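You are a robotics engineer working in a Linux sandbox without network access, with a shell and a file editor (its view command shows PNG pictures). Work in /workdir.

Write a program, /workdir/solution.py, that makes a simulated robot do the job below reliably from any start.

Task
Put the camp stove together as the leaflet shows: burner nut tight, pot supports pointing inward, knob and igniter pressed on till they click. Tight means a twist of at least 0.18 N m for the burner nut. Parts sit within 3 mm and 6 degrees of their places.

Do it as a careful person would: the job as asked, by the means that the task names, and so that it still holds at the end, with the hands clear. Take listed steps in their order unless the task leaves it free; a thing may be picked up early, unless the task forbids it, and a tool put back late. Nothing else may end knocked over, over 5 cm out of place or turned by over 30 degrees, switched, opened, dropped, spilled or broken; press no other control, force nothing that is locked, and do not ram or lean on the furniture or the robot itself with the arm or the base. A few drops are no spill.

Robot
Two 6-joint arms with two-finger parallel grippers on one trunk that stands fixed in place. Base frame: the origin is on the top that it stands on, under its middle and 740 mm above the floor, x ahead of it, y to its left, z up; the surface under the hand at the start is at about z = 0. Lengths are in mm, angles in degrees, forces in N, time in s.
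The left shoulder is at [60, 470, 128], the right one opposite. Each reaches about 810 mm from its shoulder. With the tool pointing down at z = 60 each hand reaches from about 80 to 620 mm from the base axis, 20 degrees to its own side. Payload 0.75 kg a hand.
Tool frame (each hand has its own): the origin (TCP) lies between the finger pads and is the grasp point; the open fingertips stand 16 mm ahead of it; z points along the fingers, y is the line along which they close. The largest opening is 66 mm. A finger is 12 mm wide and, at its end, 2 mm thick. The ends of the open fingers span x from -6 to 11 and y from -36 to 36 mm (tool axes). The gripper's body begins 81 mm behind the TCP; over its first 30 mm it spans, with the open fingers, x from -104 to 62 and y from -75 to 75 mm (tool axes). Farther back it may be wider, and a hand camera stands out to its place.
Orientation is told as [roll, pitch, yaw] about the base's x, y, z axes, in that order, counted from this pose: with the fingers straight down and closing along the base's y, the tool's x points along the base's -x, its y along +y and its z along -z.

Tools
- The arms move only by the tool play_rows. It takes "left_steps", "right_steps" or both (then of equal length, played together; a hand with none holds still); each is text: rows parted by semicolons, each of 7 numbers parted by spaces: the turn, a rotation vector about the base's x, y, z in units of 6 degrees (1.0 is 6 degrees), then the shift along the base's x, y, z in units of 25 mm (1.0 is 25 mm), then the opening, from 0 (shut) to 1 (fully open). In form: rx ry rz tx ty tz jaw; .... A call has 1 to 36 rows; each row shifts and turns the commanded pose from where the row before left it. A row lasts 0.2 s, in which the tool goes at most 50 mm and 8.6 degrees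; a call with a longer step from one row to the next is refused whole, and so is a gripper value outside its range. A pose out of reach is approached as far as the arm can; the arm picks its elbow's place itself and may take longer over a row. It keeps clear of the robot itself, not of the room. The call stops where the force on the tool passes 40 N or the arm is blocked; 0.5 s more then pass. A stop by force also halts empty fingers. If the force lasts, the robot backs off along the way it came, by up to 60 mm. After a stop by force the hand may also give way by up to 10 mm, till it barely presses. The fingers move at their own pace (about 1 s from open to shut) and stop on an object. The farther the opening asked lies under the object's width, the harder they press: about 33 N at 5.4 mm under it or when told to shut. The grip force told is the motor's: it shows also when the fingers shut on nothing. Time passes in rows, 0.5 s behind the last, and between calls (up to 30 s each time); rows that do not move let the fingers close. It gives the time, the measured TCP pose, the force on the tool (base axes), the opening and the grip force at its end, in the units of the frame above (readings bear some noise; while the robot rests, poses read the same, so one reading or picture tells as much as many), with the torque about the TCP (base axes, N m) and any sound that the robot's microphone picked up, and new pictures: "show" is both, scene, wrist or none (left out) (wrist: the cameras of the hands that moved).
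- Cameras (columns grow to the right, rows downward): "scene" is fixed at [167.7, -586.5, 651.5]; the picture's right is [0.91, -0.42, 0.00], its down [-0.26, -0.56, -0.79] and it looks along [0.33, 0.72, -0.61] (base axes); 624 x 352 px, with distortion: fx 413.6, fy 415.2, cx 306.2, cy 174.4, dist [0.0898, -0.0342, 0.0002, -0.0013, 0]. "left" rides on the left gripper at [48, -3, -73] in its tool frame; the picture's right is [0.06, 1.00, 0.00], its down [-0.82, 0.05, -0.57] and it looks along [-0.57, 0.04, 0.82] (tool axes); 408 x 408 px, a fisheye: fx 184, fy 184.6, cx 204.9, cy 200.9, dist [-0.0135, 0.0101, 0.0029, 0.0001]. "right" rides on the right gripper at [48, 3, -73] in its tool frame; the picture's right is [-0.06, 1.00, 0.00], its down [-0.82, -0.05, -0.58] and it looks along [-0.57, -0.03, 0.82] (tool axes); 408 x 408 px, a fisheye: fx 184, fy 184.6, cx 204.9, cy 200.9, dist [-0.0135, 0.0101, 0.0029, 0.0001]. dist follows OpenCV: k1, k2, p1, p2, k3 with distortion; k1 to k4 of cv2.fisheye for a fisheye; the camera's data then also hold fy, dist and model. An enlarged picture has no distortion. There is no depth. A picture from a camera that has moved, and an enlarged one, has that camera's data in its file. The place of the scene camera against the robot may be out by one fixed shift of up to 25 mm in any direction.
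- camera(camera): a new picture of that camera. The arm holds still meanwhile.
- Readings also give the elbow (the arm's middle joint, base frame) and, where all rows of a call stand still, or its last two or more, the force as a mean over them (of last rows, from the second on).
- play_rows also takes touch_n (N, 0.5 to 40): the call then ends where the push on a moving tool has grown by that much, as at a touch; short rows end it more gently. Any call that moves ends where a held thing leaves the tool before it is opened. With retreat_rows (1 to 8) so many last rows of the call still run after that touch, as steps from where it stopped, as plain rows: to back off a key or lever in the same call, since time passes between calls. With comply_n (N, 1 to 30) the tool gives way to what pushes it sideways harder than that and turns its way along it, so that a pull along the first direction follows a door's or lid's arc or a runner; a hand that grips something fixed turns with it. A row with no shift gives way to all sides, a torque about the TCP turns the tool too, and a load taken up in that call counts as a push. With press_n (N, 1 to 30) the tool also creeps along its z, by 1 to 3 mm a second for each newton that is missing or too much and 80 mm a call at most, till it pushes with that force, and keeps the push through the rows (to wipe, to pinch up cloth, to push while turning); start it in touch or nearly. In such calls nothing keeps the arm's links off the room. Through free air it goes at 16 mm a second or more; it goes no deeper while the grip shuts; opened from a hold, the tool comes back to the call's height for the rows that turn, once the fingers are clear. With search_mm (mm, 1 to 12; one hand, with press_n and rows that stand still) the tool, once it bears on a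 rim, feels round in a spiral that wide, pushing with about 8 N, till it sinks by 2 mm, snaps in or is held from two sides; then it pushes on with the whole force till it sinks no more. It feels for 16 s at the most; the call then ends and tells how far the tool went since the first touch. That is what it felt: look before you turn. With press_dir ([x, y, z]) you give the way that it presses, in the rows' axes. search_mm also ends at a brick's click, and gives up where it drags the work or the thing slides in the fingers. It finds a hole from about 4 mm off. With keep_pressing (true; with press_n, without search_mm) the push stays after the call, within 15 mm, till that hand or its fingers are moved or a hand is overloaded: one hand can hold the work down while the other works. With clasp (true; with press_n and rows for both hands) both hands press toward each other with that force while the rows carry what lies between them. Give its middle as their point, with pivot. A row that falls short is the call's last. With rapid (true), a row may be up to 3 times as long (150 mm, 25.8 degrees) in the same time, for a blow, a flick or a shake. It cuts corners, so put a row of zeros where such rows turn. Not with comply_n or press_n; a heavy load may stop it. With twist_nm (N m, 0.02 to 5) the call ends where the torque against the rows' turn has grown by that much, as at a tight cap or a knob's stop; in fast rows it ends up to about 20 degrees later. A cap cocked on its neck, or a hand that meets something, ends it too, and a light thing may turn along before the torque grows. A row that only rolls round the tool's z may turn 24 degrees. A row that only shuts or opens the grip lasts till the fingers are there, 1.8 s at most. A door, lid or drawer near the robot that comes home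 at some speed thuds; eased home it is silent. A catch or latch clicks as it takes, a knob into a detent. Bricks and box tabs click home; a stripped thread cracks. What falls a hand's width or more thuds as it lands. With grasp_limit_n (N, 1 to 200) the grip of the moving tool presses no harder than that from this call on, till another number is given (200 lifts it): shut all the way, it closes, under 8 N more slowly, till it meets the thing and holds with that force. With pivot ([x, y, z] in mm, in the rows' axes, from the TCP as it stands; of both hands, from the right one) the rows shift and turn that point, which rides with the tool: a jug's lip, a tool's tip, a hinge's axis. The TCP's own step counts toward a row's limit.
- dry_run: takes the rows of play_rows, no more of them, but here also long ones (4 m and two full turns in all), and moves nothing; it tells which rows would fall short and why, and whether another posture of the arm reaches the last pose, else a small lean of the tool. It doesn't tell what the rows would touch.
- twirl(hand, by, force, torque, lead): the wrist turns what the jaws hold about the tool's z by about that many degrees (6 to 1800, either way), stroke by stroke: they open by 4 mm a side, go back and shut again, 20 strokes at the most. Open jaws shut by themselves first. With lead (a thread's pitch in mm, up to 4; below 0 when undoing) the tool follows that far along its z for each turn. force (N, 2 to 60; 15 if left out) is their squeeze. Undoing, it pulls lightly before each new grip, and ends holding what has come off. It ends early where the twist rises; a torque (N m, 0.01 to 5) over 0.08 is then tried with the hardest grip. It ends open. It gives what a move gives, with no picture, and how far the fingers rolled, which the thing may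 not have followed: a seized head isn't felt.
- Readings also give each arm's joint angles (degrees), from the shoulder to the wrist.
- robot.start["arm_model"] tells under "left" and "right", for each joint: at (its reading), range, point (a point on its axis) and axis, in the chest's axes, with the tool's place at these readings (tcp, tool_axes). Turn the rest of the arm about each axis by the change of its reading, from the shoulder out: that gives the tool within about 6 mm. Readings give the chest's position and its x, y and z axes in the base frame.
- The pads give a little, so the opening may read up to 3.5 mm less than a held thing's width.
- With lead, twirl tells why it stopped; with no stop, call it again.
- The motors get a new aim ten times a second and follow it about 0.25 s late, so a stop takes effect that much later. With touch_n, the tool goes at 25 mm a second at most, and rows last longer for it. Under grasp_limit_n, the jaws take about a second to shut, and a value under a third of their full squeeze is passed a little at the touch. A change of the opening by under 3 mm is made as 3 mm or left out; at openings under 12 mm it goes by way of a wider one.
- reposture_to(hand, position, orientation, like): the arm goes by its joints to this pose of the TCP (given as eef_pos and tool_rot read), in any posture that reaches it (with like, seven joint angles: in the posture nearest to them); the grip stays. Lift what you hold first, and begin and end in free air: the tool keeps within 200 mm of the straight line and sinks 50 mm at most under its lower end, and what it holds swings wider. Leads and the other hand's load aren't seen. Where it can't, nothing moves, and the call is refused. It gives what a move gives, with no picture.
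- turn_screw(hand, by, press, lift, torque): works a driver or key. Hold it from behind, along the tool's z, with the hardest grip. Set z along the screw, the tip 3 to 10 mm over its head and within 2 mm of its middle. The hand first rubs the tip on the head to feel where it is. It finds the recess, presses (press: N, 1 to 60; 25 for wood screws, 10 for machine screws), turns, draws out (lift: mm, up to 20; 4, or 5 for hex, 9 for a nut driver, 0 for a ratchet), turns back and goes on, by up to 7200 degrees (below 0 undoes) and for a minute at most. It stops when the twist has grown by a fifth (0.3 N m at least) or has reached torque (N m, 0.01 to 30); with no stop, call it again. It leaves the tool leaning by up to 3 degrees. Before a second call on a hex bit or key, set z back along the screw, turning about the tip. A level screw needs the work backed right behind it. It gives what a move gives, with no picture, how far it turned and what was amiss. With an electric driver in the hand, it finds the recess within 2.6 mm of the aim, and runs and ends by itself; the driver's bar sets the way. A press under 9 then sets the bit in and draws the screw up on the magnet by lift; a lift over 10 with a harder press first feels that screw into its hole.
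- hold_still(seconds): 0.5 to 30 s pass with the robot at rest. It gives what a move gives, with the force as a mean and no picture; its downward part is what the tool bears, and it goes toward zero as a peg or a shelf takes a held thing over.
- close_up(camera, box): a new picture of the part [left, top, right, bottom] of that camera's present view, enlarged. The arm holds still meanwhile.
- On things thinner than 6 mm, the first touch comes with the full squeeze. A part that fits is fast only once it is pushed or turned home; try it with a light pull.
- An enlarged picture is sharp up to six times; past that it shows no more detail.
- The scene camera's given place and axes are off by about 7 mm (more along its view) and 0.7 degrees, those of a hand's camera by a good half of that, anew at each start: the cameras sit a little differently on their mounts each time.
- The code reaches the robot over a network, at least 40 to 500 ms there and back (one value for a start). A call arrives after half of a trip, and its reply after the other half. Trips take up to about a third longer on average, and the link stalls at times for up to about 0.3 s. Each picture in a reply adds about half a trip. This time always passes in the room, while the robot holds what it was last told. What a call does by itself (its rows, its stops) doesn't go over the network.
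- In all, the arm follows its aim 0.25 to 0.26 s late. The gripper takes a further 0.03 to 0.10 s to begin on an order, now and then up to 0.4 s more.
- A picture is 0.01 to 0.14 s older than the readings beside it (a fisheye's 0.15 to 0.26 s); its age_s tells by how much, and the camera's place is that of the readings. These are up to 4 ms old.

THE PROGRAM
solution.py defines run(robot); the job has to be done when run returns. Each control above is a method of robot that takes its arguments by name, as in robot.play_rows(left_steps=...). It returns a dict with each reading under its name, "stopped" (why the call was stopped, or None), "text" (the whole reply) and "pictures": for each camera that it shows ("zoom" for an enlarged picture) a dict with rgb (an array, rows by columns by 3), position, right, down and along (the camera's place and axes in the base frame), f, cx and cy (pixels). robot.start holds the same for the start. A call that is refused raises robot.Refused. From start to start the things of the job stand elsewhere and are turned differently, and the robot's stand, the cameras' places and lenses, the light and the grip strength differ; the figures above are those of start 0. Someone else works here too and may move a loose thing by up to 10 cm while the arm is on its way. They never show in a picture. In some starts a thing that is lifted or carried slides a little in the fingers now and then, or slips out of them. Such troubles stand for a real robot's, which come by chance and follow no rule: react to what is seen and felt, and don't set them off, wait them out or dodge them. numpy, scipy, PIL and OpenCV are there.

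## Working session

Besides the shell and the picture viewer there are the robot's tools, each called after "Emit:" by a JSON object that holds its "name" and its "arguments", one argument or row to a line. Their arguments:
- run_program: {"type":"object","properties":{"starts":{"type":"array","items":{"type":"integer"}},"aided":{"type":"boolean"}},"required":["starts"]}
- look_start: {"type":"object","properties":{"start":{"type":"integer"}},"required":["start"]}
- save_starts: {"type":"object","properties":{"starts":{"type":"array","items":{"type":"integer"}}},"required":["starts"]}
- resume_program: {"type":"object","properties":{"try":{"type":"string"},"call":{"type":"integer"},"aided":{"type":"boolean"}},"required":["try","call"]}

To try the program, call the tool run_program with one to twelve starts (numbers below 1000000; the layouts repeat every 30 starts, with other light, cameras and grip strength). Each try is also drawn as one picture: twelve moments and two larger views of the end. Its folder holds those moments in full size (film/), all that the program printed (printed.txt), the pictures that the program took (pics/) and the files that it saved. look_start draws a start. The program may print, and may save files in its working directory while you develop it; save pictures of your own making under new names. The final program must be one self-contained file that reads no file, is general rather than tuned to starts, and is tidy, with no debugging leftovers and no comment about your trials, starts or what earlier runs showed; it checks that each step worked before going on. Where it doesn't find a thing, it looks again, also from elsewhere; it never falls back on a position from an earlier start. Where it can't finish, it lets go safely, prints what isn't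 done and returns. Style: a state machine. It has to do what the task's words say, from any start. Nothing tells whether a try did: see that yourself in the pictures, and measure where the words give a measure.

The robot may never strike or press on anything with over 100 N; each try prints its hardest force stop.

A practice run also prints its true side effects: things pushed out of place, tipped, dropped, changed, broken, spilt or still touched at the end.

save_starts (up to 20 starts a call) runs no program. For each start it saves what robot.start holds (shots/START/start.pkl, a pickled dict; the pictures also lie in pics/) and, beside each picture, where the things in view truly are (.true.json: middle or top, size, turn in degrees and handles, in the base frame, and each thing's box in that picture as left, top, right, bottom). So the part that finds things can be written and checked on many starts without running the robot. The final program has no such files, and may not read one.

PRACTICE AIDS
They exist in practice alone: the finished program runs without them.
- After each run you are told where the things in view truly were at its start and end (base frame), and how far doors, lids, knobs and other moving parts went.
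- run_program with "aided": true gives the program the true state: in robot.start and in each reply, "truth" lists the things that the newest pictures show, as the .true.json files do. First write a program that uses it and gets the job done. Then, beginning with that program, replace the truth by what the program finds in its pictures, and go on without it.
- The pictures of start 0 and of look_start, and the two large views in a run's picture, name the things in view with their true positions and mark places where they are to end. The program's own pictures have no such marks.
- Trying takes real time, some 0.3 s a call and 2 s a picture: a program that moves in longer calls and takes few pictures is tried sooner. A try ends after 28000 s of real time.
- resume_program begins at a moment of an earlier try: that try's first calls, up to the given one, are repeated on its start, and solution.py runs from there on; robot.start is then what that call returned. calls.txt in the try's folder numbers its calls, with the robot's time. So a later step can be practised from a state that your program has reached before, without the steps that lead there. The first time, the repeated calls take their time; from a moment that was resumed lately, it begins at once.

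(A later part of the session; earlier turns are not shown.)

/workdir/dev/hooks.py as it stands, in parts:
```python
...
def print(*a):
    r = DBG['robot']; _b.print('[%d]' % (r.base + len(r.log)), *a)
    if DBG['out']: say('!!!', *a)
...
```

Emit:
{"name": "run_program", "arguments": {
  "starts": [15,16,17,18,19,20,21,22,23,24]
}}

```text
start 15: the program ran to its end; ended at 1164 s after 686 calls; force stops 0; side effects: none; picture: runs/037_start15/film.png
truly, at the start (base frame, mm): camp stove base middle [481.0, 10.0, 43.0], turned 89.0 degrees; brass air collar middle [385.0, -131.0, 9.0], turned 104.0 degrees; wind guard middle [310.0, -39.0, 7.0], turned 142.0 degrees; copper burner head middle [477.0, 179.0, 12.0], turned -17.0 degrees; flame disc middle [519.0, 252.0, 5.0], turned -173.0 degrees; pot support middle [399.0, -227.0, 43.0], turned 86.0 degrees; pot support middle [395.0, -294.0, 43.0], turned -94.0 degrees; pot support middle [464.0, -231.0, 43.0], turned 86.0 degrees; pot support middle [459.0, -299.0, 43.0], turned -94.0 degrees; burner nut middle [504.0, -110.0, 6.0], turned -156.0 degrees; red gas knob middle [233.0, 27.0, 10.0], turned 106.0 degrees; push igniter middle [445.0, -122.0, 10.0], turned 68.0 degrees; slotted wooden block middle [462.0, -265.0, 10.0], turned -94.0 degrees; leaflet middle [717.0, -39.0, 133.0], turned -91.0 degrees
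truly, at the end (base frame, mm): camp stove base middle [374.0, -10.0, 43.0], turned 88.0 degrees; brass air collar middle [351.0, -9.0, 31.0], turned 83.0 degrees; wind guard middle [351.0, -9.0, 46.0], turned 166.0 degrees; copper burner head middle [351.0, -9.0, 54.0], turned -1.0 degrees; flame disc middle [351.0, -9.0, 70.0], turned 171.0 degrees; pot support middle [386.0, 25.0, 61.0], turned 43.0 degrees; pot support middle [315.0, -43.0, 61.0], turned -137.0 degrees; pot support middle [317.0, 27.0, 61.0], turned 133.0 degrees; pot support middle [384.0, -45.0, 61.0], turned -47.0 degrees; red gas knob middle [455.0, 16.0, 31.0], turned 113.0 degrees; push igniter middle [454.0, -42.0, 24.0], turned -93.0 degrees; slotted wooden block middle [458.0, -266.0, 10.0], turned -94.0 degrees
grip: the flame disc is not seen where it was
The stove is put together.

start 16: the program ran to its end; ended at 1110 s after 682 calls; force stops 0; side effects: none; picture: runs/037_start16/film.png
truly, at the start (base frame, mm): camp stove base middle [415.0, -83.0, 43.0], turned -92.0 degrees; brass air collar middle [582.0, -213.0, 9.0], turned 127.0 degrees; wind guard middle [404.0, 198.0, 7.0], turned -73.0 degrees; copper burner head middle [569.0, -19.0, 12.0], turned -76.0 degrees; flame disc middle [563.0, 151.0, 5.0], turned 118.0 degrees; pot support middle [341.0, -258.0, 43.0], turned 87.0 degrees; pot support middle [338.0, -326.0, 43.0], turned -93.0 degrees; pot support middle [406.0, -261.0, 43.0], turned 87.0 degrees; pot support middle [403.0, -329.0, 43.0], turned -93.0 degrees; burner nut middle [226.0, -86.0, 6.0], turned 124.0 degrees; red gas knob middle [347.0, 42.0, 10.0], turned 17.0 degrees; push igniter middle [207.0, -204.0, 10.0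], turned -155.0 degrees; slotted wooden block middle [404.0, -295.0, 10.0], turned -93.0 degrees; leaflet middle [720.0, -70.0, 133.0], turned -90.0 degrees
truly, at the end (base frame, mm): camp stove base middle [350.0, -69.0, 43.0], turned -92.0 degrees; wind guard middle [373.0, -70.0, 46.0], turned -90.0 degrees; copper burner head middle [372.0, -70.0, 54.0], turned -63.0 degrees; flame disc middle [373.0, -70.0, 70.0], turned 86.0 degrees; pot support middle [409.0, -36.0, 61.0], turned 43.0 degrees; pot support middle [337.0, -104.0, 61.0], turned -137.0 degrees; pot support middle [339.0, -34.0, 61.0], turned 133.0 degrees; pot support middle [406.0, -106.0, 61.0], turned -47.0 degrees; burner nut middle [373.0, -70.0, 81.0], turned 172.0 degrees; red gas knob middle [268.0, -95.0, 31.0], turned -75.0 degrees; push igniter middle [270.0, -37.0, 24.0], turned -175.0 degrees; slotted wooden block middle [401.0, -296.0, 10.0], turned -94.0 degrees
The stove is put together.

start 17: the program ran to its end; ended at 1165 s after 683 calls; force stops 0; side effects: none; picture: runs/037_start17/film.png
truly, at the start (base frame, mm): camp stove base middle [495.0, 64.0, 43.0], turned 177.0 degrees; brass air collar middle [274.0, -69.0, 9.0], turned -49.0 degrees; wind guard middle [492.0, 320.0, 7.0], turned 166.0 degrees; copper burner head middle [345.0, 126.0, 12.0], turned 71.0 degrees; flame disc middle [333.0, 205.0, 5.0], turned 158.0 degrees; pot support middle [266.0, -214.0, 43.0], turned 119.0 degrees; pot support middle [299.0, -273.0, 43.0], turned -61.0 degrees; pot support middle [322.0, -182.0, 43.0], turned 119.0 degrees; pot support middle [355.0, -241.0, 43.0], turned -61.0 degrees; burner nut middle [367.0, -58.0, 6.0], turned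 -12.0 degrees; red gas knob middle [164.0, 186.0, 10.0], turned 80.0 degrees; push igniter middle [308.0, 68.0, 10.0], turned -77.0 degrees; slotted wooden block middle [339.0, -212.0, 10.0], turned -61.0 degrees; leaflet middle [732.0, 100.0, 133.0], turned -89.0 degrees
truly, at the end (base frame, mm): camp stove base middle [281.0, -6.0, 43.0], turned 143.0 degrees; brass air collar middle [267.0, -24.0, 31.0], turned -57.0 degrees; wind guard middle [267.0, -25.0, 46.0], turned 106.0 degrees; copper burner head middle [267.0, -24.0, 54.0], turned 42.0 degrees; flame disc middle [267.0, -25.0, 70.0], turned 118.0 degrees; pot support middle [261.0, 24.0, 61.0], turned 97.0 degrees; pot support middle [273.0, -73.0, 61.0], turned -82.0 degrees; pot support middle [316.0, -19.0, 61.0], turned 8.0 degrees; pot support middle [219.0, -31.0, 61.0], turned -172.0 degrees; burner nut middle [267.0, -25.0, 81.0], turned -26.0 degrees; red gas knob middle [308.0, 75.0, 31.0], turned 32.0 degrees; push igniter middle [354.0, 40.0, 24.0], turned -91.0 degrees; slotted wooden block middle [336.0, -213.0, 10.0], turned -61.0 degrees
grip: the igniter is not seen where it was
The stove is put together.

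start 18: the program ran to its end; ended at 1147 s after 656 calls; force stops 0; side effects: none; picture: runs/037_start18/film.png
truly, at the start (base frame, mm): camp stove base middle [427.0, -17.0, 43.0], turned 116.0 degrees; brass air collar middle [379.0, 173.0, 9.0], turned -143.0 degrees; wind guard middle [301.0, 280.0, 7.0], turned 28.0 degrees; copper burner head middle [411.0, 340.0, 12.0], turned 130.0 degrees; flame disc middle [257.0, 169.0, 5.0], turned 137.0 degrees; pot support middle [343.0, -236.0, 43.0], turned 101.0 degrees; pot support middle [356.0, -303.0, 43.0], turned -79.0 degrees; pot support middle [407.0, -224.0, 43.0], turned 101.0 degrees; pot support middle [420.0, -290.0, 43.0], turned -79.0 degrees; burner nut middle [544.0, 206.0, 6.0], turned 154.0 degrees; red gas knob middle [434.0, 220.0, 10.0], turned 163.0 degrees; push igniter middle [547.0, -255.0, 10.0], turned 12.0 degrees; slotted wooden block middle [414.0, -257.0, 10.0], turned -79.0 degrees; leaflet middle [703.0, -33.0, 133.0], turned -87.0 degrees
truly, at the end (base frame, mm): camp stove base middle [316.0, -50.0, 43.0], turned 114.0 degrees; brass air collar middle [294.0, -59.0, 31.0], turned -172.0 degrees; wind guard middle [294.0, -60.0, 46.0], turned 1.0 degrees; copper burner head middle [295.0, -60.0, 54.0], turned 77.0 degrees; flame disc middle [295.0, -60.0, 70.0], turned 119.0 degrees; pot support middle [312.0, -13.0, 61.0], turned 69.0 degrees; pot support middle [276.0, -105.0, 61.0], turned -111.0 degrees; pot support middle [341.0, -77.0, 61.0], turned -21.0 degrees; pot support middle [249.0, -42.0, 61.0], turned 159.0 degrees; burner nut middle [295.0, -59.0, 81.0], turned 104.0 degrees; red gas knob middle [378.0, 9.0, 31.0], turned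 46.0 degrees; push igniter middle [402.0, -44.0, 24.0], turned 40.0 degrees; slotted wooden block middle [413.0, -257.0, 10.0], turned -79.0 degrees
The stove is put together.

start 19: the program ran to its end; ended at 1018 s after 618 calls; force stops 0; side effects: none; picture: runs/037_start19/film.png
truly, at the start (base frame, mm): camp stove base middle [475.0, -62.0, 43.0], turned 3.0 degrees; brass air collar middle [289.0, -58.0, 9.0], turned 25.0 degrees; wind guard middle [629.0, 191.0, 7.0], turned 74.0 degrees; copper burner head middle [458.0, 121.0, 12.0], turned 176.0 degrees; flame disc middle [242.0, 224.0, 5.0], turned -160.0 degrees; pot support middle [329.0, -302.0, 43.0], turned 99.0 degrees; pot support middle [339.0, -369.0, 43.0], turned -81.0 degrees; pot support middle [393.0, -292.0, 43.0], turned 99.0 degrees; pot support middle [404.0, -359.0, 43.0], turned -81.0 degrees; burner nut middle [285.0, -195.0, 6.0], turned 175.0 degrees; red gas knob middle [283.0, 56.0, 10.0], turned 1.0 degrees; push igniter middle [543.0, -391.0, 10.0], turned -79.0 degrees; slotted wooden block middle [398.0, -326.0, 10.0], turned -81.0 degrees; leaflet middle [713.0, -156.0, 133.0], turned -85.0 degrees
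truly, at the end (base frame, mm): camp stove base middle [411.0, -101.0, 43.0], turned 29.0 degrees; brass air collar middle [401.0, -81.0, 31.0], turned 42.0 degrees; wind guard middle [400.0, -81.0, 46.0], turned 68.0 degrees; copper burner head middle [400.0, -80.0, 54.0], turned -178.0 degrees; flame disc middle [401.0, -81.0, 70.0], turned -25.0 degrees; pot support middle [414.0, -34.0, 61.0], turned 74.0 degrees; pot support middle [386.0, -127.0, 61.0], turned -106.0 degrees; pot support middle [447.0, -94.0, 61.0], turned -16.0 degrees; pot support middle [353.0, -67.0, 61.0], turned 164.0 degrees; burner nut middle [400.0, -81.0, 81.0], turned 153.0 degrees; red gas knob middle [474.0, -159.0, 31.0], turned 7.0 degrees; push igniter middle [423.0, -186.0, 24.0], turned -29.0 degrees; slotted wooden block middle [397.0, -326.0, 10.0], turned -82.0 degrees
The stove is put together.

start 20: the program ran to its end; ended at 1069 s after 602 calls; force stops 0; side effects: none; picture: runs/037_start20/film.png
truly, at the start (base frame, mm): camp stove base middle [342.0, -90.0, 43.0], turned -86.0 degrees; brass air collar middle [166.0, 217.0, 9.0], turned 68.0 degrees; wind guard middle [262.0, 237.0, 7.0], turned -80.0 degrees; copper burner head middle [358.0, 51.0, 12.0], turned -177.0 degrees; flame disc middle [229.0, 135.0, 5.0], turned -120.0 degrees; pot support middle [166.0, -235.0, 43.0], turned 89.0 degrees; pot support middle [165.0, -303.0, 43.0], turned -91.0 degrees; pot support middle [231.0, -236.0, 43.0], turned 89.0 degrees; pot support middle [230.0, -304.0, 43.0], turned -91.0 degrees; burner nut middle [380.0, 143.0, 6.0], turned -123.0 degrees; red gas knob middle [483.0, 241.0, 10.0], turned 39.0 degrees; push igniter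 middle [457.0, 34.0, 10.0], turned 110.0 degrees; slotted wooden block middle [231.0, -270.0, 10.0], turned -91.0 degrees; leaflet middle [611.0, -88.0, 133.0], turned -86.0 degrees
truly, at the end (base frame, mm): camp stove base middle [259.0, -46.0, 43.0], turned -77.0 degrees; brass air collar middle [281.0, -41.0, 31.0], turned 79.0 degrees; wind guard middle [281.0, -42.0, 46.0], turned -98.0 degrees; copper burner head middle [281.0, -42.0, 54.0], turned -176.0 degrees; flame disc middle [281.0, -41.0, 70.0], turned -129.0 degrees; pot support middle [307.0, 0.0, 61.0], turned 58.0 degrees; pot support middle [255.0, -83.0, 61.0], turned -122.0 degrees; pot support middle [240.0, -15.0, 61.0], turned 148.0 degrees; pot support middle [323.0, -68.0, 61.0], turned -32.0 degrees; burner nut middle [281.0, -41.0, 81.0], turned -160.0 degrees; red gas knob middle [186.0, -92.0, 31.0], turned 48.0 degrees; push igniter middle [173.0, -35.0, 24.0], turned 122.0 degrees; slotted wooden block middle [230.0, -271.0, 10.0], turned -91.0 degrees; spare gas cartridge middle [650.0, -570.0, 51.0], turned -69.0 degrees
The stove is put together.

start 21: the program ran to its end; ended at 1097 s after 663 calls; force stops 0; side effects: none; picture: runs/037_start21/film.png
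truly, at the start (base frame, mm): camp stove base middle [245.0, 4.0, 43.0], turned -93.0 degrees; brass air collar middle [444.0, 239.0, 9.0], turned -138.0 degrees; wind guard middle [495.0, 122.0, 7.0], turned -44.0 degrees; copper burner head middle [483.0, 30.0, 12.0], turned 8.0 degrees; flame disc middle [231.0, 191.0, 5.0], turned 83.0 degrees; pot support middle [289.0, -183.0, 43.0], turned 104.0 degrees; pot support middle [306.0, -249.0, 43.0], turned -76.0 degrees; pot support middle [352.0, -167.0, 43.0], turned 104.0 degrees; pot support middle [369.0, -232.0, 43.0], turned -76.0 degrees; burner nut middle [555.0, 217.0, 6.0], turned 46.0 degrees; red gas knob middle [421.0, 136.0, 10.0], turned -89.0 degrees; push igniter middle [466.0, -27.0, 10.0], turned -136.0 degrees; slotted wooden block middle [360.0, -199.0, 10.0], turned -76.0 degrees; leaflet middle [702.0, 123.0, 133.0], turned -88.0 degrees
truly, at the end (base frame, mm): camp stove base middle [245.0, 4.0, 43.0], turned -93.0 degrees; brass air collar middle [268.0, 3.0, 31.0], turned -171.0 degrees; wind guard middle [268.0, 3.0, 46.0], turned -68.0 degrees; copper burner head middle [268.0, 3.0, 54.0], turned -15.0 degrees; flame disc middle [268.0, 3.0, 70.0], turned 82.0 degrees; pot support middle [304.0, 36.0, 61.0], turned 42.0 degrees; pot support middle [231.0, -30.0, 61.0], turned -138.0 degrees; pot support middle [234.0, 39.0, 61.0], turned 132.0 degrees; pot support middle [301.0, -34.0, 61.0], turned -48.0 degrees; burner nut middle [268.0, 3.0, 81.0], turned 31.0 degrees; red gas knob middle [162.0, -20.0, 31.0], turned -102.0 degrees; push igniter middle [165.0, 38.0, 24.0], turned -109.0 degrees; slotted wooden block middle [356.0, -202.0, 10.0], turned -77.0 degrees
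grip: the igniter is not seen where it was
The stove is put together.

start 22: the program ran to its end; ended at 1064 s after 575 calls; force stops 0; side effects: none; picture: runs/037_start22/film.png
truly, at the start (base frame, mm): camp stove base middle [228.0, 27.0, 43.0], turned 91.0 degrees; brass air collar middle [252.0, 163.0, 9.0], turned 22.0 degrees; wind guard middle [35.0, 169.0, 7.0], turned -153.0 degrees; copper burner head middle [273.0, 356.0, 12.0], turned -79.0 degrees; flame disc middle [302.0, 228.0, 5.0], turned 139.0 degrees; pot support middle [197.0, -188.0, 43.0], turned 73.0 degrees; pot support middle [177.0, -252.0, 43.0], turned -107.0 degrees; pot support middle [259.0, -207.0, 43.0], turned 73.0 degrees; pot support middle [239.0, -272.0, 43.0], turned -107.0 degrees; burner nut middle [194.0, -90.0, 6.0], turned -117.0 degrees; red gas knob middle [372.0, 174.0, 10.0], turned -137.0 degrees; push igniter middle [399.0, -195.0, 10.0], turned 92.0 degrees; leaflet middle [541.0, 104.0, 133.0], turned -84.0 degrees; slotted wooden block middle [249.0, -239.0, 10.0], turned -107.0 degrees
truly, at the end (base frame, mm): camp stove base middle [227.0, 26.0, 43.0], turned 92.0 degrees; brass air collar middle [204.0, 25.0, 31.0], turned 0.0 degrees; wind guard middle [204.0, 25.0, 46.0], turned -157.0 degrees; copper burner head middle [204.0, 25.0, 54.0], turned -130.0 degrees; flame disc middle [204.0, 25.0, 70.0], turned 108.0 degrees; pot support middle [238.0, 61.0, 61.0], turned 47.0 degrees; pot support middle [170.0, -11.0, 61.0], turned -134.0 degrees; pot support middle [168.0, 59.0, 61.0], turned 137.0 degrees; pot support middle [240.0, -9.0, 61.0], turned -43.0 degrees; burner nut middle [204.0, 25.0, 81.0], turned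 -116.0 degrees; red gas knob middle [307.0, 56.0, 31.0], turned -136.0 degrees; push igniter middle [309.0, -2.0, 24.0], turned -32.0 degrees; slotted wooden block middle [249.0, -240.0, 10.0], turned -107.0 degrees; spare gas cartridge middle [600.0, -520.0, 51.0], turned -69.0 degrees; leaflet middle [541.0, 104.0, 133.0], turned -84.0 degrees
grip: the wind guard is not seen where it was
The stove is put together.

start 23: the program ran to its end; ended at 1149 s after 674 calls; force stops 0; side effects: none; picture: runs/037_start23/film.png
truly, at the start (base frame, mm): camp stove base middle [349.0, -101.0, 43.0], turned 138.0 degrees; brass air collar middle [154.0, 92.0, 9.0], turned -43.0 degrees; wind guard middle [273.0, 171.0, 7.0], turned 133.0 degrees; copper burner head middle [337.0, 272.0, 12.0], turned 17.0 degrees; flame disc middle [520.0, 75.0, 5.0], turned -70.0 degrees; pot support middle [373.0, -294.0, 43.0], turned 77.0 degrees; pot support middle [358.0, -360.0, 43.0], turned -103.0 degrees; pot support middle [437.0, -308.0, 43.0], turned 77.0 degrees; pot support middle [422.0, -374.0, 43.0], turned -103.0 degrees; burner nut middle [104.0, 57.0, 6.0], turned -151.0 degrees; red gas knob middle [329.0, 74.0, 10.0], turned 28.0 degrees; push igniter middle [164.0, -234.0, 10.0], turned -180.0 degrees; slotted wooden block middle [429.0, -341.0, 10.0], turned -103.0 degrees; leaflet middle [679.0, -24.0, 133.0], turned -91.0 degrees
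truly, at the end (base frame, mm): camp stove base middle [348.0, -102.0, 43.0], turned 138.0 degrees; brass air collar middle [332.0, -119.0, 31.0], turned -112.0 degrees; wind guard middle [332.0, -120.0, 46.0], turned 16.0 degrees; copper burner head middle [332.0, -119.0, 54.0], turned -31.0 degrees; flame disc middle [332.0, -119.0, 70.0], turned -102.0 degrees; pot support middle [329.0, -71.0, 61.0], turned 93.0 degrees; pot support middle [335.0, -169.0, 61.0], turned -87.0 degrees; pot support middle [381.0, -117.0, 61.0], turned 3.0 degrees; pot support middle [283.0, -122.0, 61.0], turned -176.0 degrees; burner nut middle [332.0, -119.0, 81.0], turned 175.0 degrees; red gas knob middle [380.0, -23.0, 31.0], turned -31.0 degrees; push igniter middle [424.0, -61.0, 24.0], turned 75.0 degrees; slotted wooden block middle [428.0, -341.0, 10.0], turned -104.0 degrees
lift: the right arm was held up (stopped in row 1 (right hand): the held thing left the tool; the commanded pose is now the measured one)
lift: the right arm was held up (stopped in row 4 (right hand): the held thing left the tool; the commanded pose is now the measured one)
grip: the burner nut is not seen where it was
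The stove is put together.

start 24: the program ran to its end; ended at 1066 s after 627 calls; force stops 0; side effects: none; picture: runs/037_start24/film.png
truly, at the start (base frame, mm): camp stove base middle [362.0, 37.0, 43.0], turned -92.0 degrees; brass air collar middle [503.0, 45.0, 9.0], turned 3.0 degrees; wind guard middle [396.0, 253.0, 7.0], turned 101.0 degrees; copper burner head middle [245.0, 187.0, 12.0], turned 32.0 degrees; flame disc middle [300.0, 300.0, 5.0], turned -15.0 degrees; pot support middle [281.0, -169.0, 43.0], turned 79.0 degrees; pot support middle [268.0, -236.0, 43.0], turned -101.0 degrees; pot support middle [345.0, -182.0, 43.0], turned 79.0 degrees; pot support middle [331.0, -249.0, 43.0], turned -101.0 degrees; burner nut middle [489.0, 260.0, 6.0], turned 168.0 degrees; red gas knob middle [362.0, 416.0, 10.0], turned -128.0 degrees; push igniter middle [569.0, -165.0, 10.0], turned -64.0 degrees; slotted wooden block middle [338.0, -216.0, 10.0], turned -101.0 degrees; leaflet middle [697.0, 111.0, 133.0], turned -85.0 degrees
truly, at the end (base frame, mm): camp stove base middle [242.0, -22.0, 43.0], turned -100.0 degrees; brass air collar middle [265.0, -25.0, 31.0], turned -19.0 degrees; wind guard middle [265.0, -26.0, 46.0], turned 61.0 degrees; copper burner head middle [265.0, -26.0, 54.0], turned 22.0 degrees; flame disc middle [265.0, -25.0, 70.0], turned -39.0 degrees; pot support middle [305.0, 3.0, 61.0], turned 35.0 degrees; pot support middle [225.0, -54.0, 61.0], turned -145.0 degrees; pot support middle [237.0, 15.0, 61.0], turned 125.0 degrees; pot support middle [293.0, -66.0, 61.0], turned -55.0 degrees; burner nut middle [265.0, -25.0, 81.0], turned 120.0 degrees; red gas knob middle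 [158.0, -36.0, 31.0], turned -139.0 degrees; push igniter middle [168.0, 22.0, 24.0], turned 162.0 degrees; slotted wooden block middle [338.0, -216.0, 10.0], turned -101.0 degrees
The stove is put together.
```

```bash
cd /workdir; md5sum solution.py final_v1.py runs/037_start15/solution.py; ls runs/037_start15 runs/037_start15/film; ls runs/037_start15/pics | wc -l; ls runs/037_start15/pics | tail -30; sed -n '1,6p' runs/037_start15/calls.txt | cut -c1-250; cat runs/037_start15/printed.txt
```

```text
cb1d9894bc3957e7f5384793f0806e2a  solution.py
cb1d9894bc3957e7f5384793f0806e2a  final_v1.py
cb1d9894bc3957e7f5384793f0806e2a  runs/037_start15/solution.py
runs/037_start15:
calls.txt
film
film.png
pics
printed.txt
solution.py

runs/037_start15/film:
00_0s.png
01_41s.png
02_89s.png
03_134s.png
04_189s.png
05_268s.png
06_412s.png
07_566s.png
08_741s.png
09_867s.png
10_1018s.png
11_1164s.png
454
708_zoom.json
708_zoom.png
720_zoom.json
720_zoom.png
721_zoom.json
721_zoom.png
723_zoom.json
723_zoom.png
724_zoom.json
724_zoom.png
728_zoom.json
728_zoom.png
729_zoom.json
729_zoom.png
731_zoom.json
731_zoom.png
732_zoom.json
732_zoom.png
735_zoom.json
735_zoom.png
736_zoom.json
736_zoom.png
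738_zoom.json
738_zoom.png
739_zoom.json
739_zoom.png
741_zoom.json
741_zoom.png
742_zoom.json
742_zoom.png
1 3.2 s play_rows
2 6.2 s play_rows
3 6.3 s close_up
4 6.6 s close_up
5 10.2 s play_rows
6 10.3 s camera
grip: the flame disc is not seen where it was
The stove is put together.
```

View /workdir/runs/037_start15/film.png

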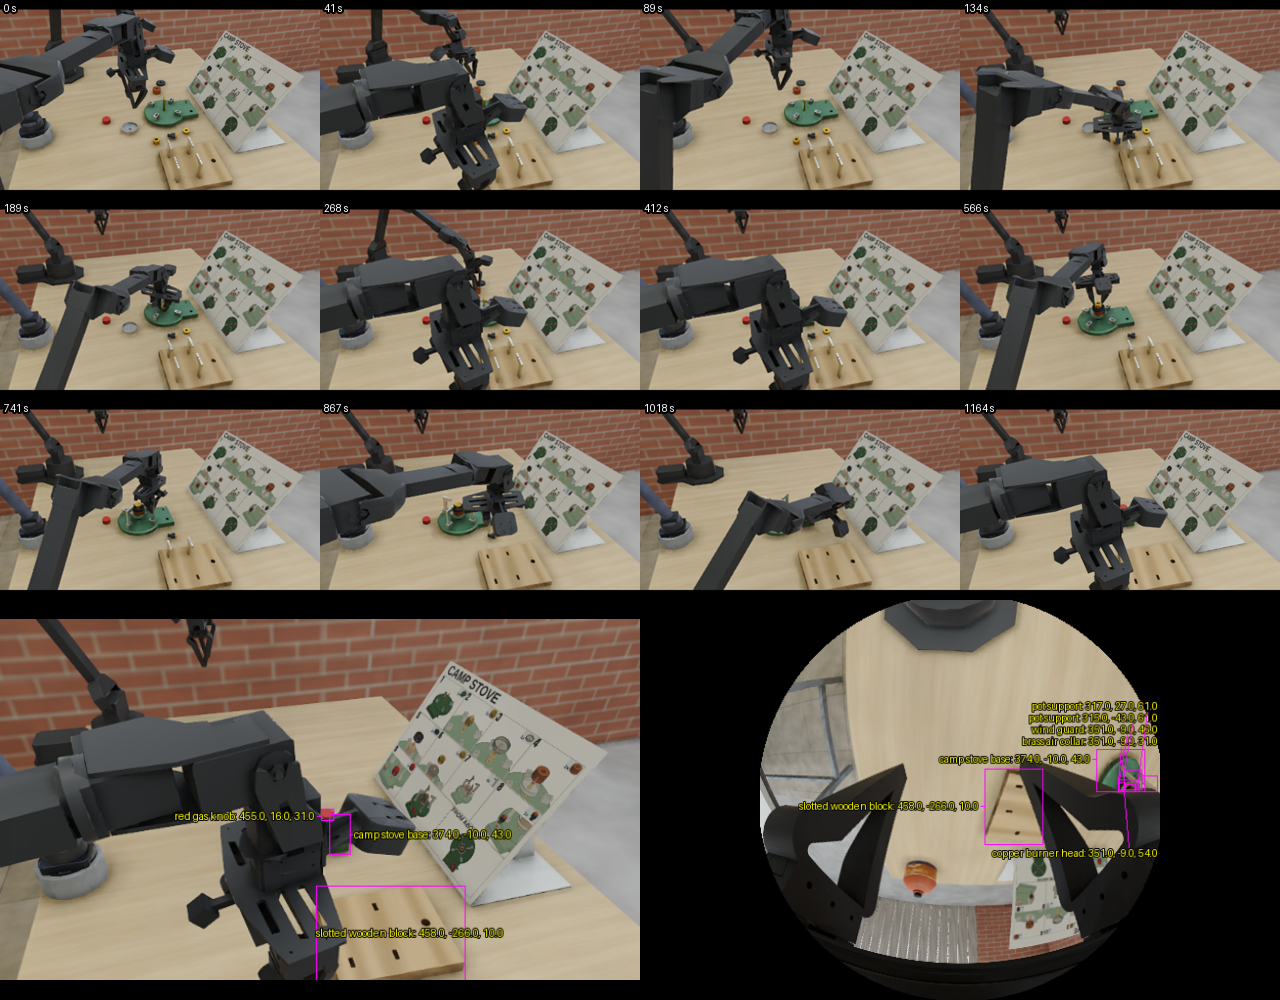

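```bash
cd /workdir && md5sum solution.py final_v1.py && ls runs/037_start15/pics | grep -v json | tail -30 && echo ---- && ls runs/037_start16/pics | grep -v json | tail -30 && echo ---- && tail -25 runs/037_start15/printed.txt && echo ---- && tail -25 runs/037_start16/printed.txt; cat mont.py
```

```text
cb1d9894bc3957e7f5384793f0806e2a  solution.py
cb1d9894bc3957e7f5384793f0806e2a  final_v1.py
662_zoom.png
663_zoom.png
674_zoom.png
675_zoom.png
678_zoom.png
680_zoom.png
687_zoom.png
689_zoom.png
690_zoom.png
692_zoom.png
693_zoom.png
699_zoom.png
704_zoom.png
705_zoom.png
707_zoom.png
708_zoom.png
720_zoom.png
721_zoom.png
723_zoom.png
724_zoom.png
728_zoom.png
729_zoom.png
731_zoom.png
732_zoom.png
735_zoom.png
736_zoom.png
738_zoom.png
739_zoom.png
741_zoom.png
742_zoom.png
----
655_zoom.png
656_zoom.png
666_zoom.png
667_zoom.png
669_zoom.png
671_zoom.png
677_zoom.png
679_zoom.png
680_zoom.png
682_zoom.png
683_zoom.png
698_zoom.png
703_zoom.png
704_zoom.png
706_zoom.png
707_zoom.png
716_zoom.png
717_zoom.png
719_zoom.png
720_zoom.png
722_zoom.png
723_zoom.png
726_zoom.png
727_zoom.png
729_zoom.png
730_zoom.png
733_zoom.png
734_zoom.png
736_zoom.png
737_zoom.png
----
grip: the flame disc is not seen where it was
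The stove is put together.
----
The stove is put together.
import sys
from PIL import Image, ImageDraw
def mont(files,out,cols=2,scale=1.0,label=True):
    ims=[Image.open(f).convert('RGB') for f in files]
    ims=[i.resize((int(i.width*scale),int(i.height*scale)),Image.LANCZOS) for i in ims]
    w=max(i.width for i in ims);h=max(i.height for i in ims)
    rows=(len(ims)+cols-1)//cols
    M=Image.new('RGB',(w*cols,h*rows))
    for k,i in enumerate(ims):
        if label: ImageDraw.Draw(i).text((2,2),files[k].split('/')[-1],fill=(255,255,0))
        M.paste(i,((k%cols)*w,(k//cols)*h))
    M.save(out)
if __name__=='__main__':
    mont(sys.argv[4:],sys.argv[1],int(sys.argv[2]),float(sys.argv[3]))
```

```bash
cd /workdir && python3 mont.py t/m15.png 4 0.8 runs/037_start15/pics/{720,723,724,728,731,735,738,741}_zoom.png && python3 mont.py t/m16.png 4 0.8 runs/037_start16/pics/{716,719,720,722,726,729,733,736}_zoom.png && ls runs/037_start16 runs/037_start16/film && python3 -c "
from PIL import Image
for f in ['t/m15.png','t/m16.png']: print(Image.open(f).size)"
```

```text
runs/037_start16:
calls.txt
film
film.png
pics
printed.txt
solution.py

runs/037_start16/film:
00_0s.png
01_40s.png
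02_89s.png
03_135s.png
04_191s.png
05_264s.png
06_369s.png
07_511s.png
08_710s.png
09_830s.png
10_976s.png
11_1110s.png
(1304, 652)
(1304, 652)
```

View /workdir/t/m15.png

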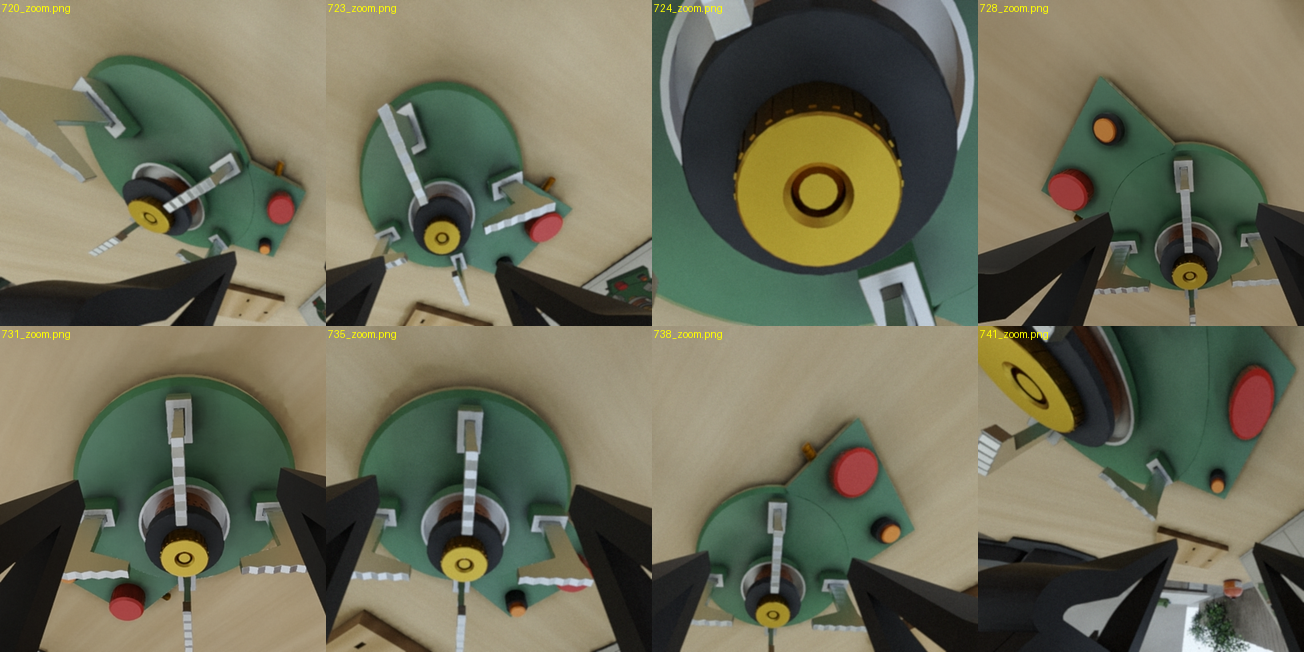

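View /workdir/t/m16.png

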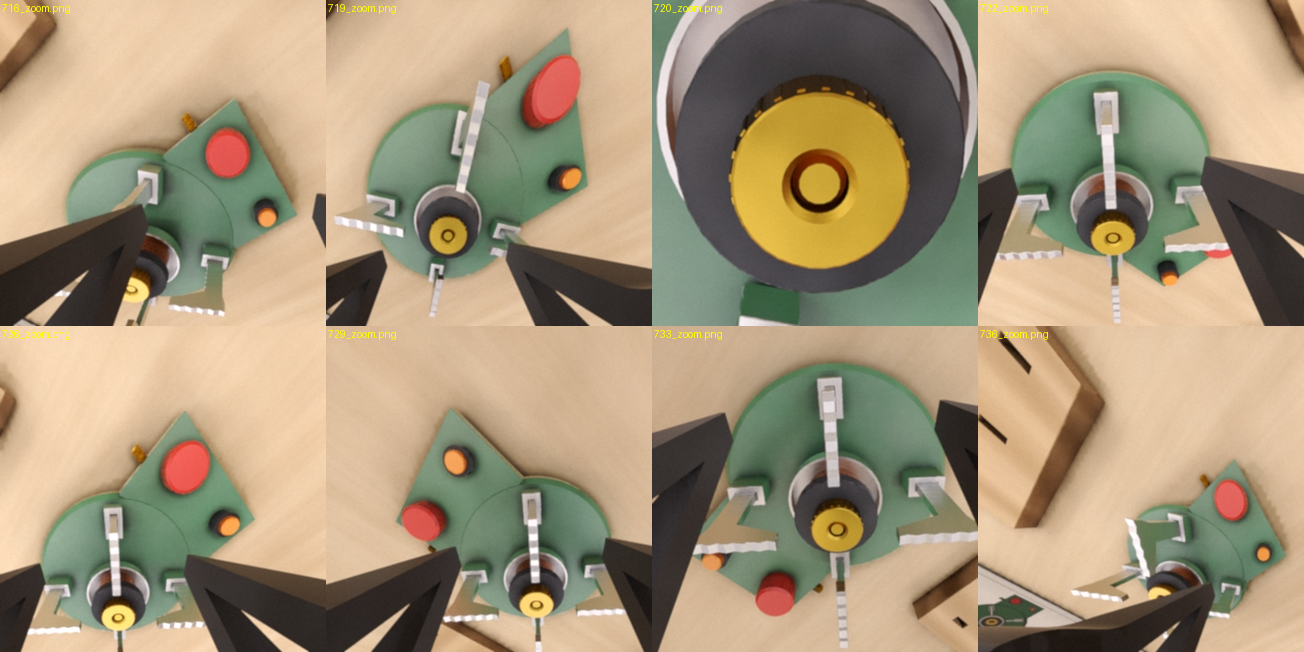

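```bash
cd /workdir && head -260 runs/037_start16/calls.txt | cut -c1-130 | awk 'NR>60' | grep -n -i -E "close_up|search|press" | head -90
```

```text
3:63 119.7 s close_up
6:66 122.8 s close_up
7:67 124.0 s close_up
13:73 132.6 s close_up
26:86 153.0 s close_up
28:88 155.4 s close_up
44:104 181.1 s close_up
46:106 187.8 s close_up
48:108 190.8 s close_up
55:115 201.9 s close_up
57:117 204.9 s close_up
58:118 205.4 s close_up
60:120 207.5 s close_up
61:121 207.7 s close_up
71:131 222.8 s close_up
76:136 230.1 s close_up
77:137 230.4 s close_up
80:140 239.7 s close_up
82:142 242.8 s close_up
88:148 253.2 s close_up
90:150 257.5 s close_up
91:151 257.9 s close_up
93:153 261.3 s close_up
94:154 261.6 s close_up
104:164 277.4 s close_up
109:169 284.8 s close_up
110:170 285.1 s close_up
113:173 296.1 s close_up
115:175 299.1 s close_up
124:184 313.1 s close_up
126:186 316.1 s close_up
127:187 316.5 s close_up
129:189 318.5 s close_up
130:190 318.8 s close_up
143:203 336.7 s close_up
148:208 343.9 s close_up
149:209 344.3 s close_up
152:212 353.5 s close_up
154:214 356.5 s close_up
159:219 365.3 s close_up
161:221 368.8 s close_up
162:222 369.2 s close_up
164:224 371.4 s close_up
165:225 371.6 s close_up
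176:236 386.9 s close_up
181:241 393.2 s close_up
182:242 393.5 s close_up
185:245 404.1 s close_up
187:247 407.1 s close_up
193:253 417.0 s close_up
195:255 420.9 s close_up
196:256 421.4 s close_up
198:258 423.7 s close_up
199:259 423.9 s close_up
```

View /workdir/runs/037_start16/film.png

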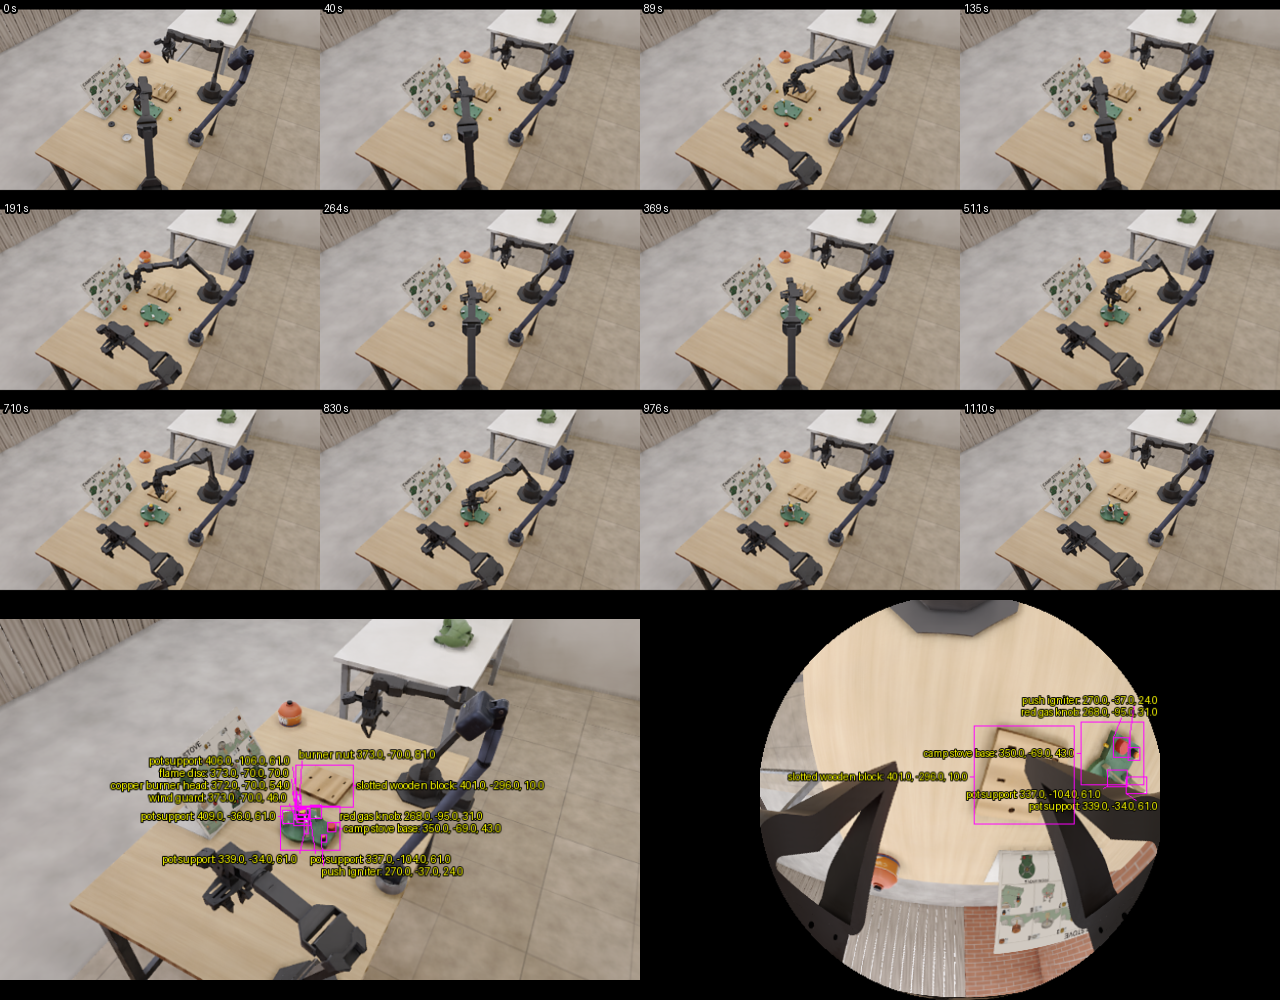

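```bash
cd /workdir && ls runs/037_start16/pics | grep -v json | awk -F_ '$1>=104 && $1<=160' | tr '\n' ' ' && python3 mont.py t/m16b.png 4 0.8 $(ls runs/037_start16/pics/*_zoom.png | awk -F/ '{split($NF,a,"_"); if (a[1]+0>=117 && a[1]+0<=152) print}' | head -12)
```

```text
106_zoom.png 108_zoom.png 121_right.png 123_right.png 126_right.png 127_zoom.png 129_zoom.png 132_zoom.png 140_zoom.png 142_zoom.png 143_zoom.png 145_zoom.png 146_zoom.png 157_zoom.png 
```

View /workdir/t/m16b.png

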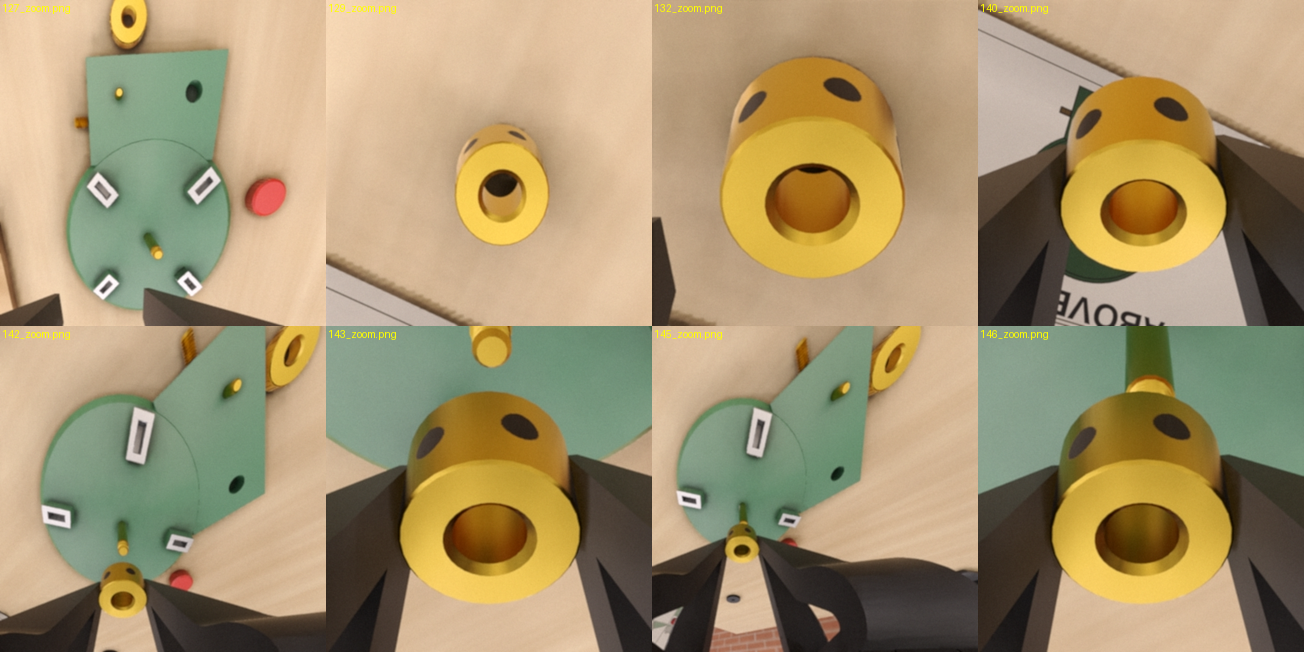

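```bash
cd /workdir && python3 mont.py t/m16c.png 4 0.8 $(ls runs/037_start16/pics/*_zoom.png | awk -F/ '{split($NF,a,"_"); if (a[1]+0>=157 && a[1]+0<=200) print}' | head -12)
```

```text
(no output)
```

View /workdir/t/m16c.png

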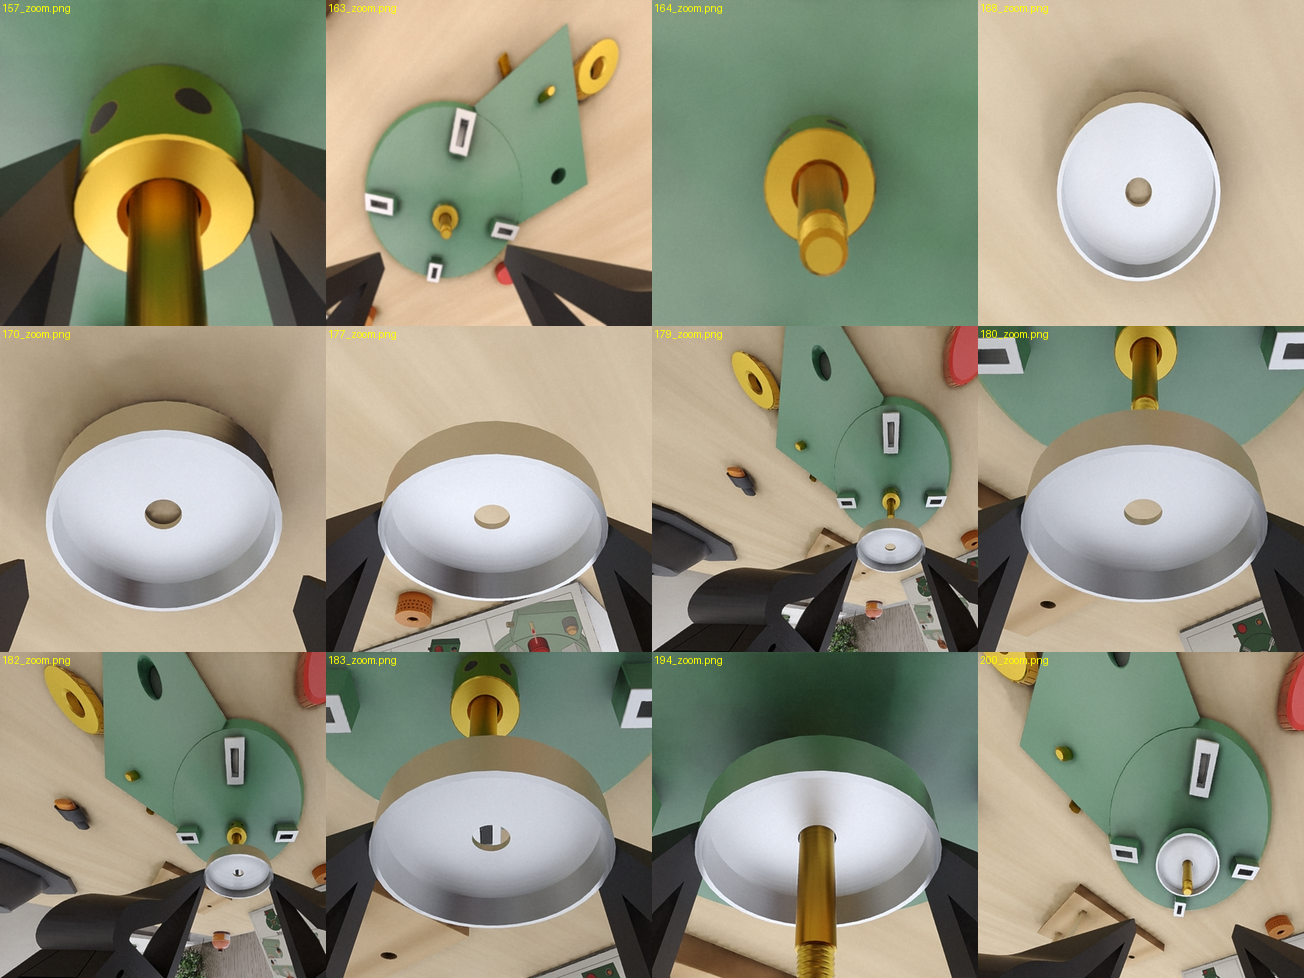

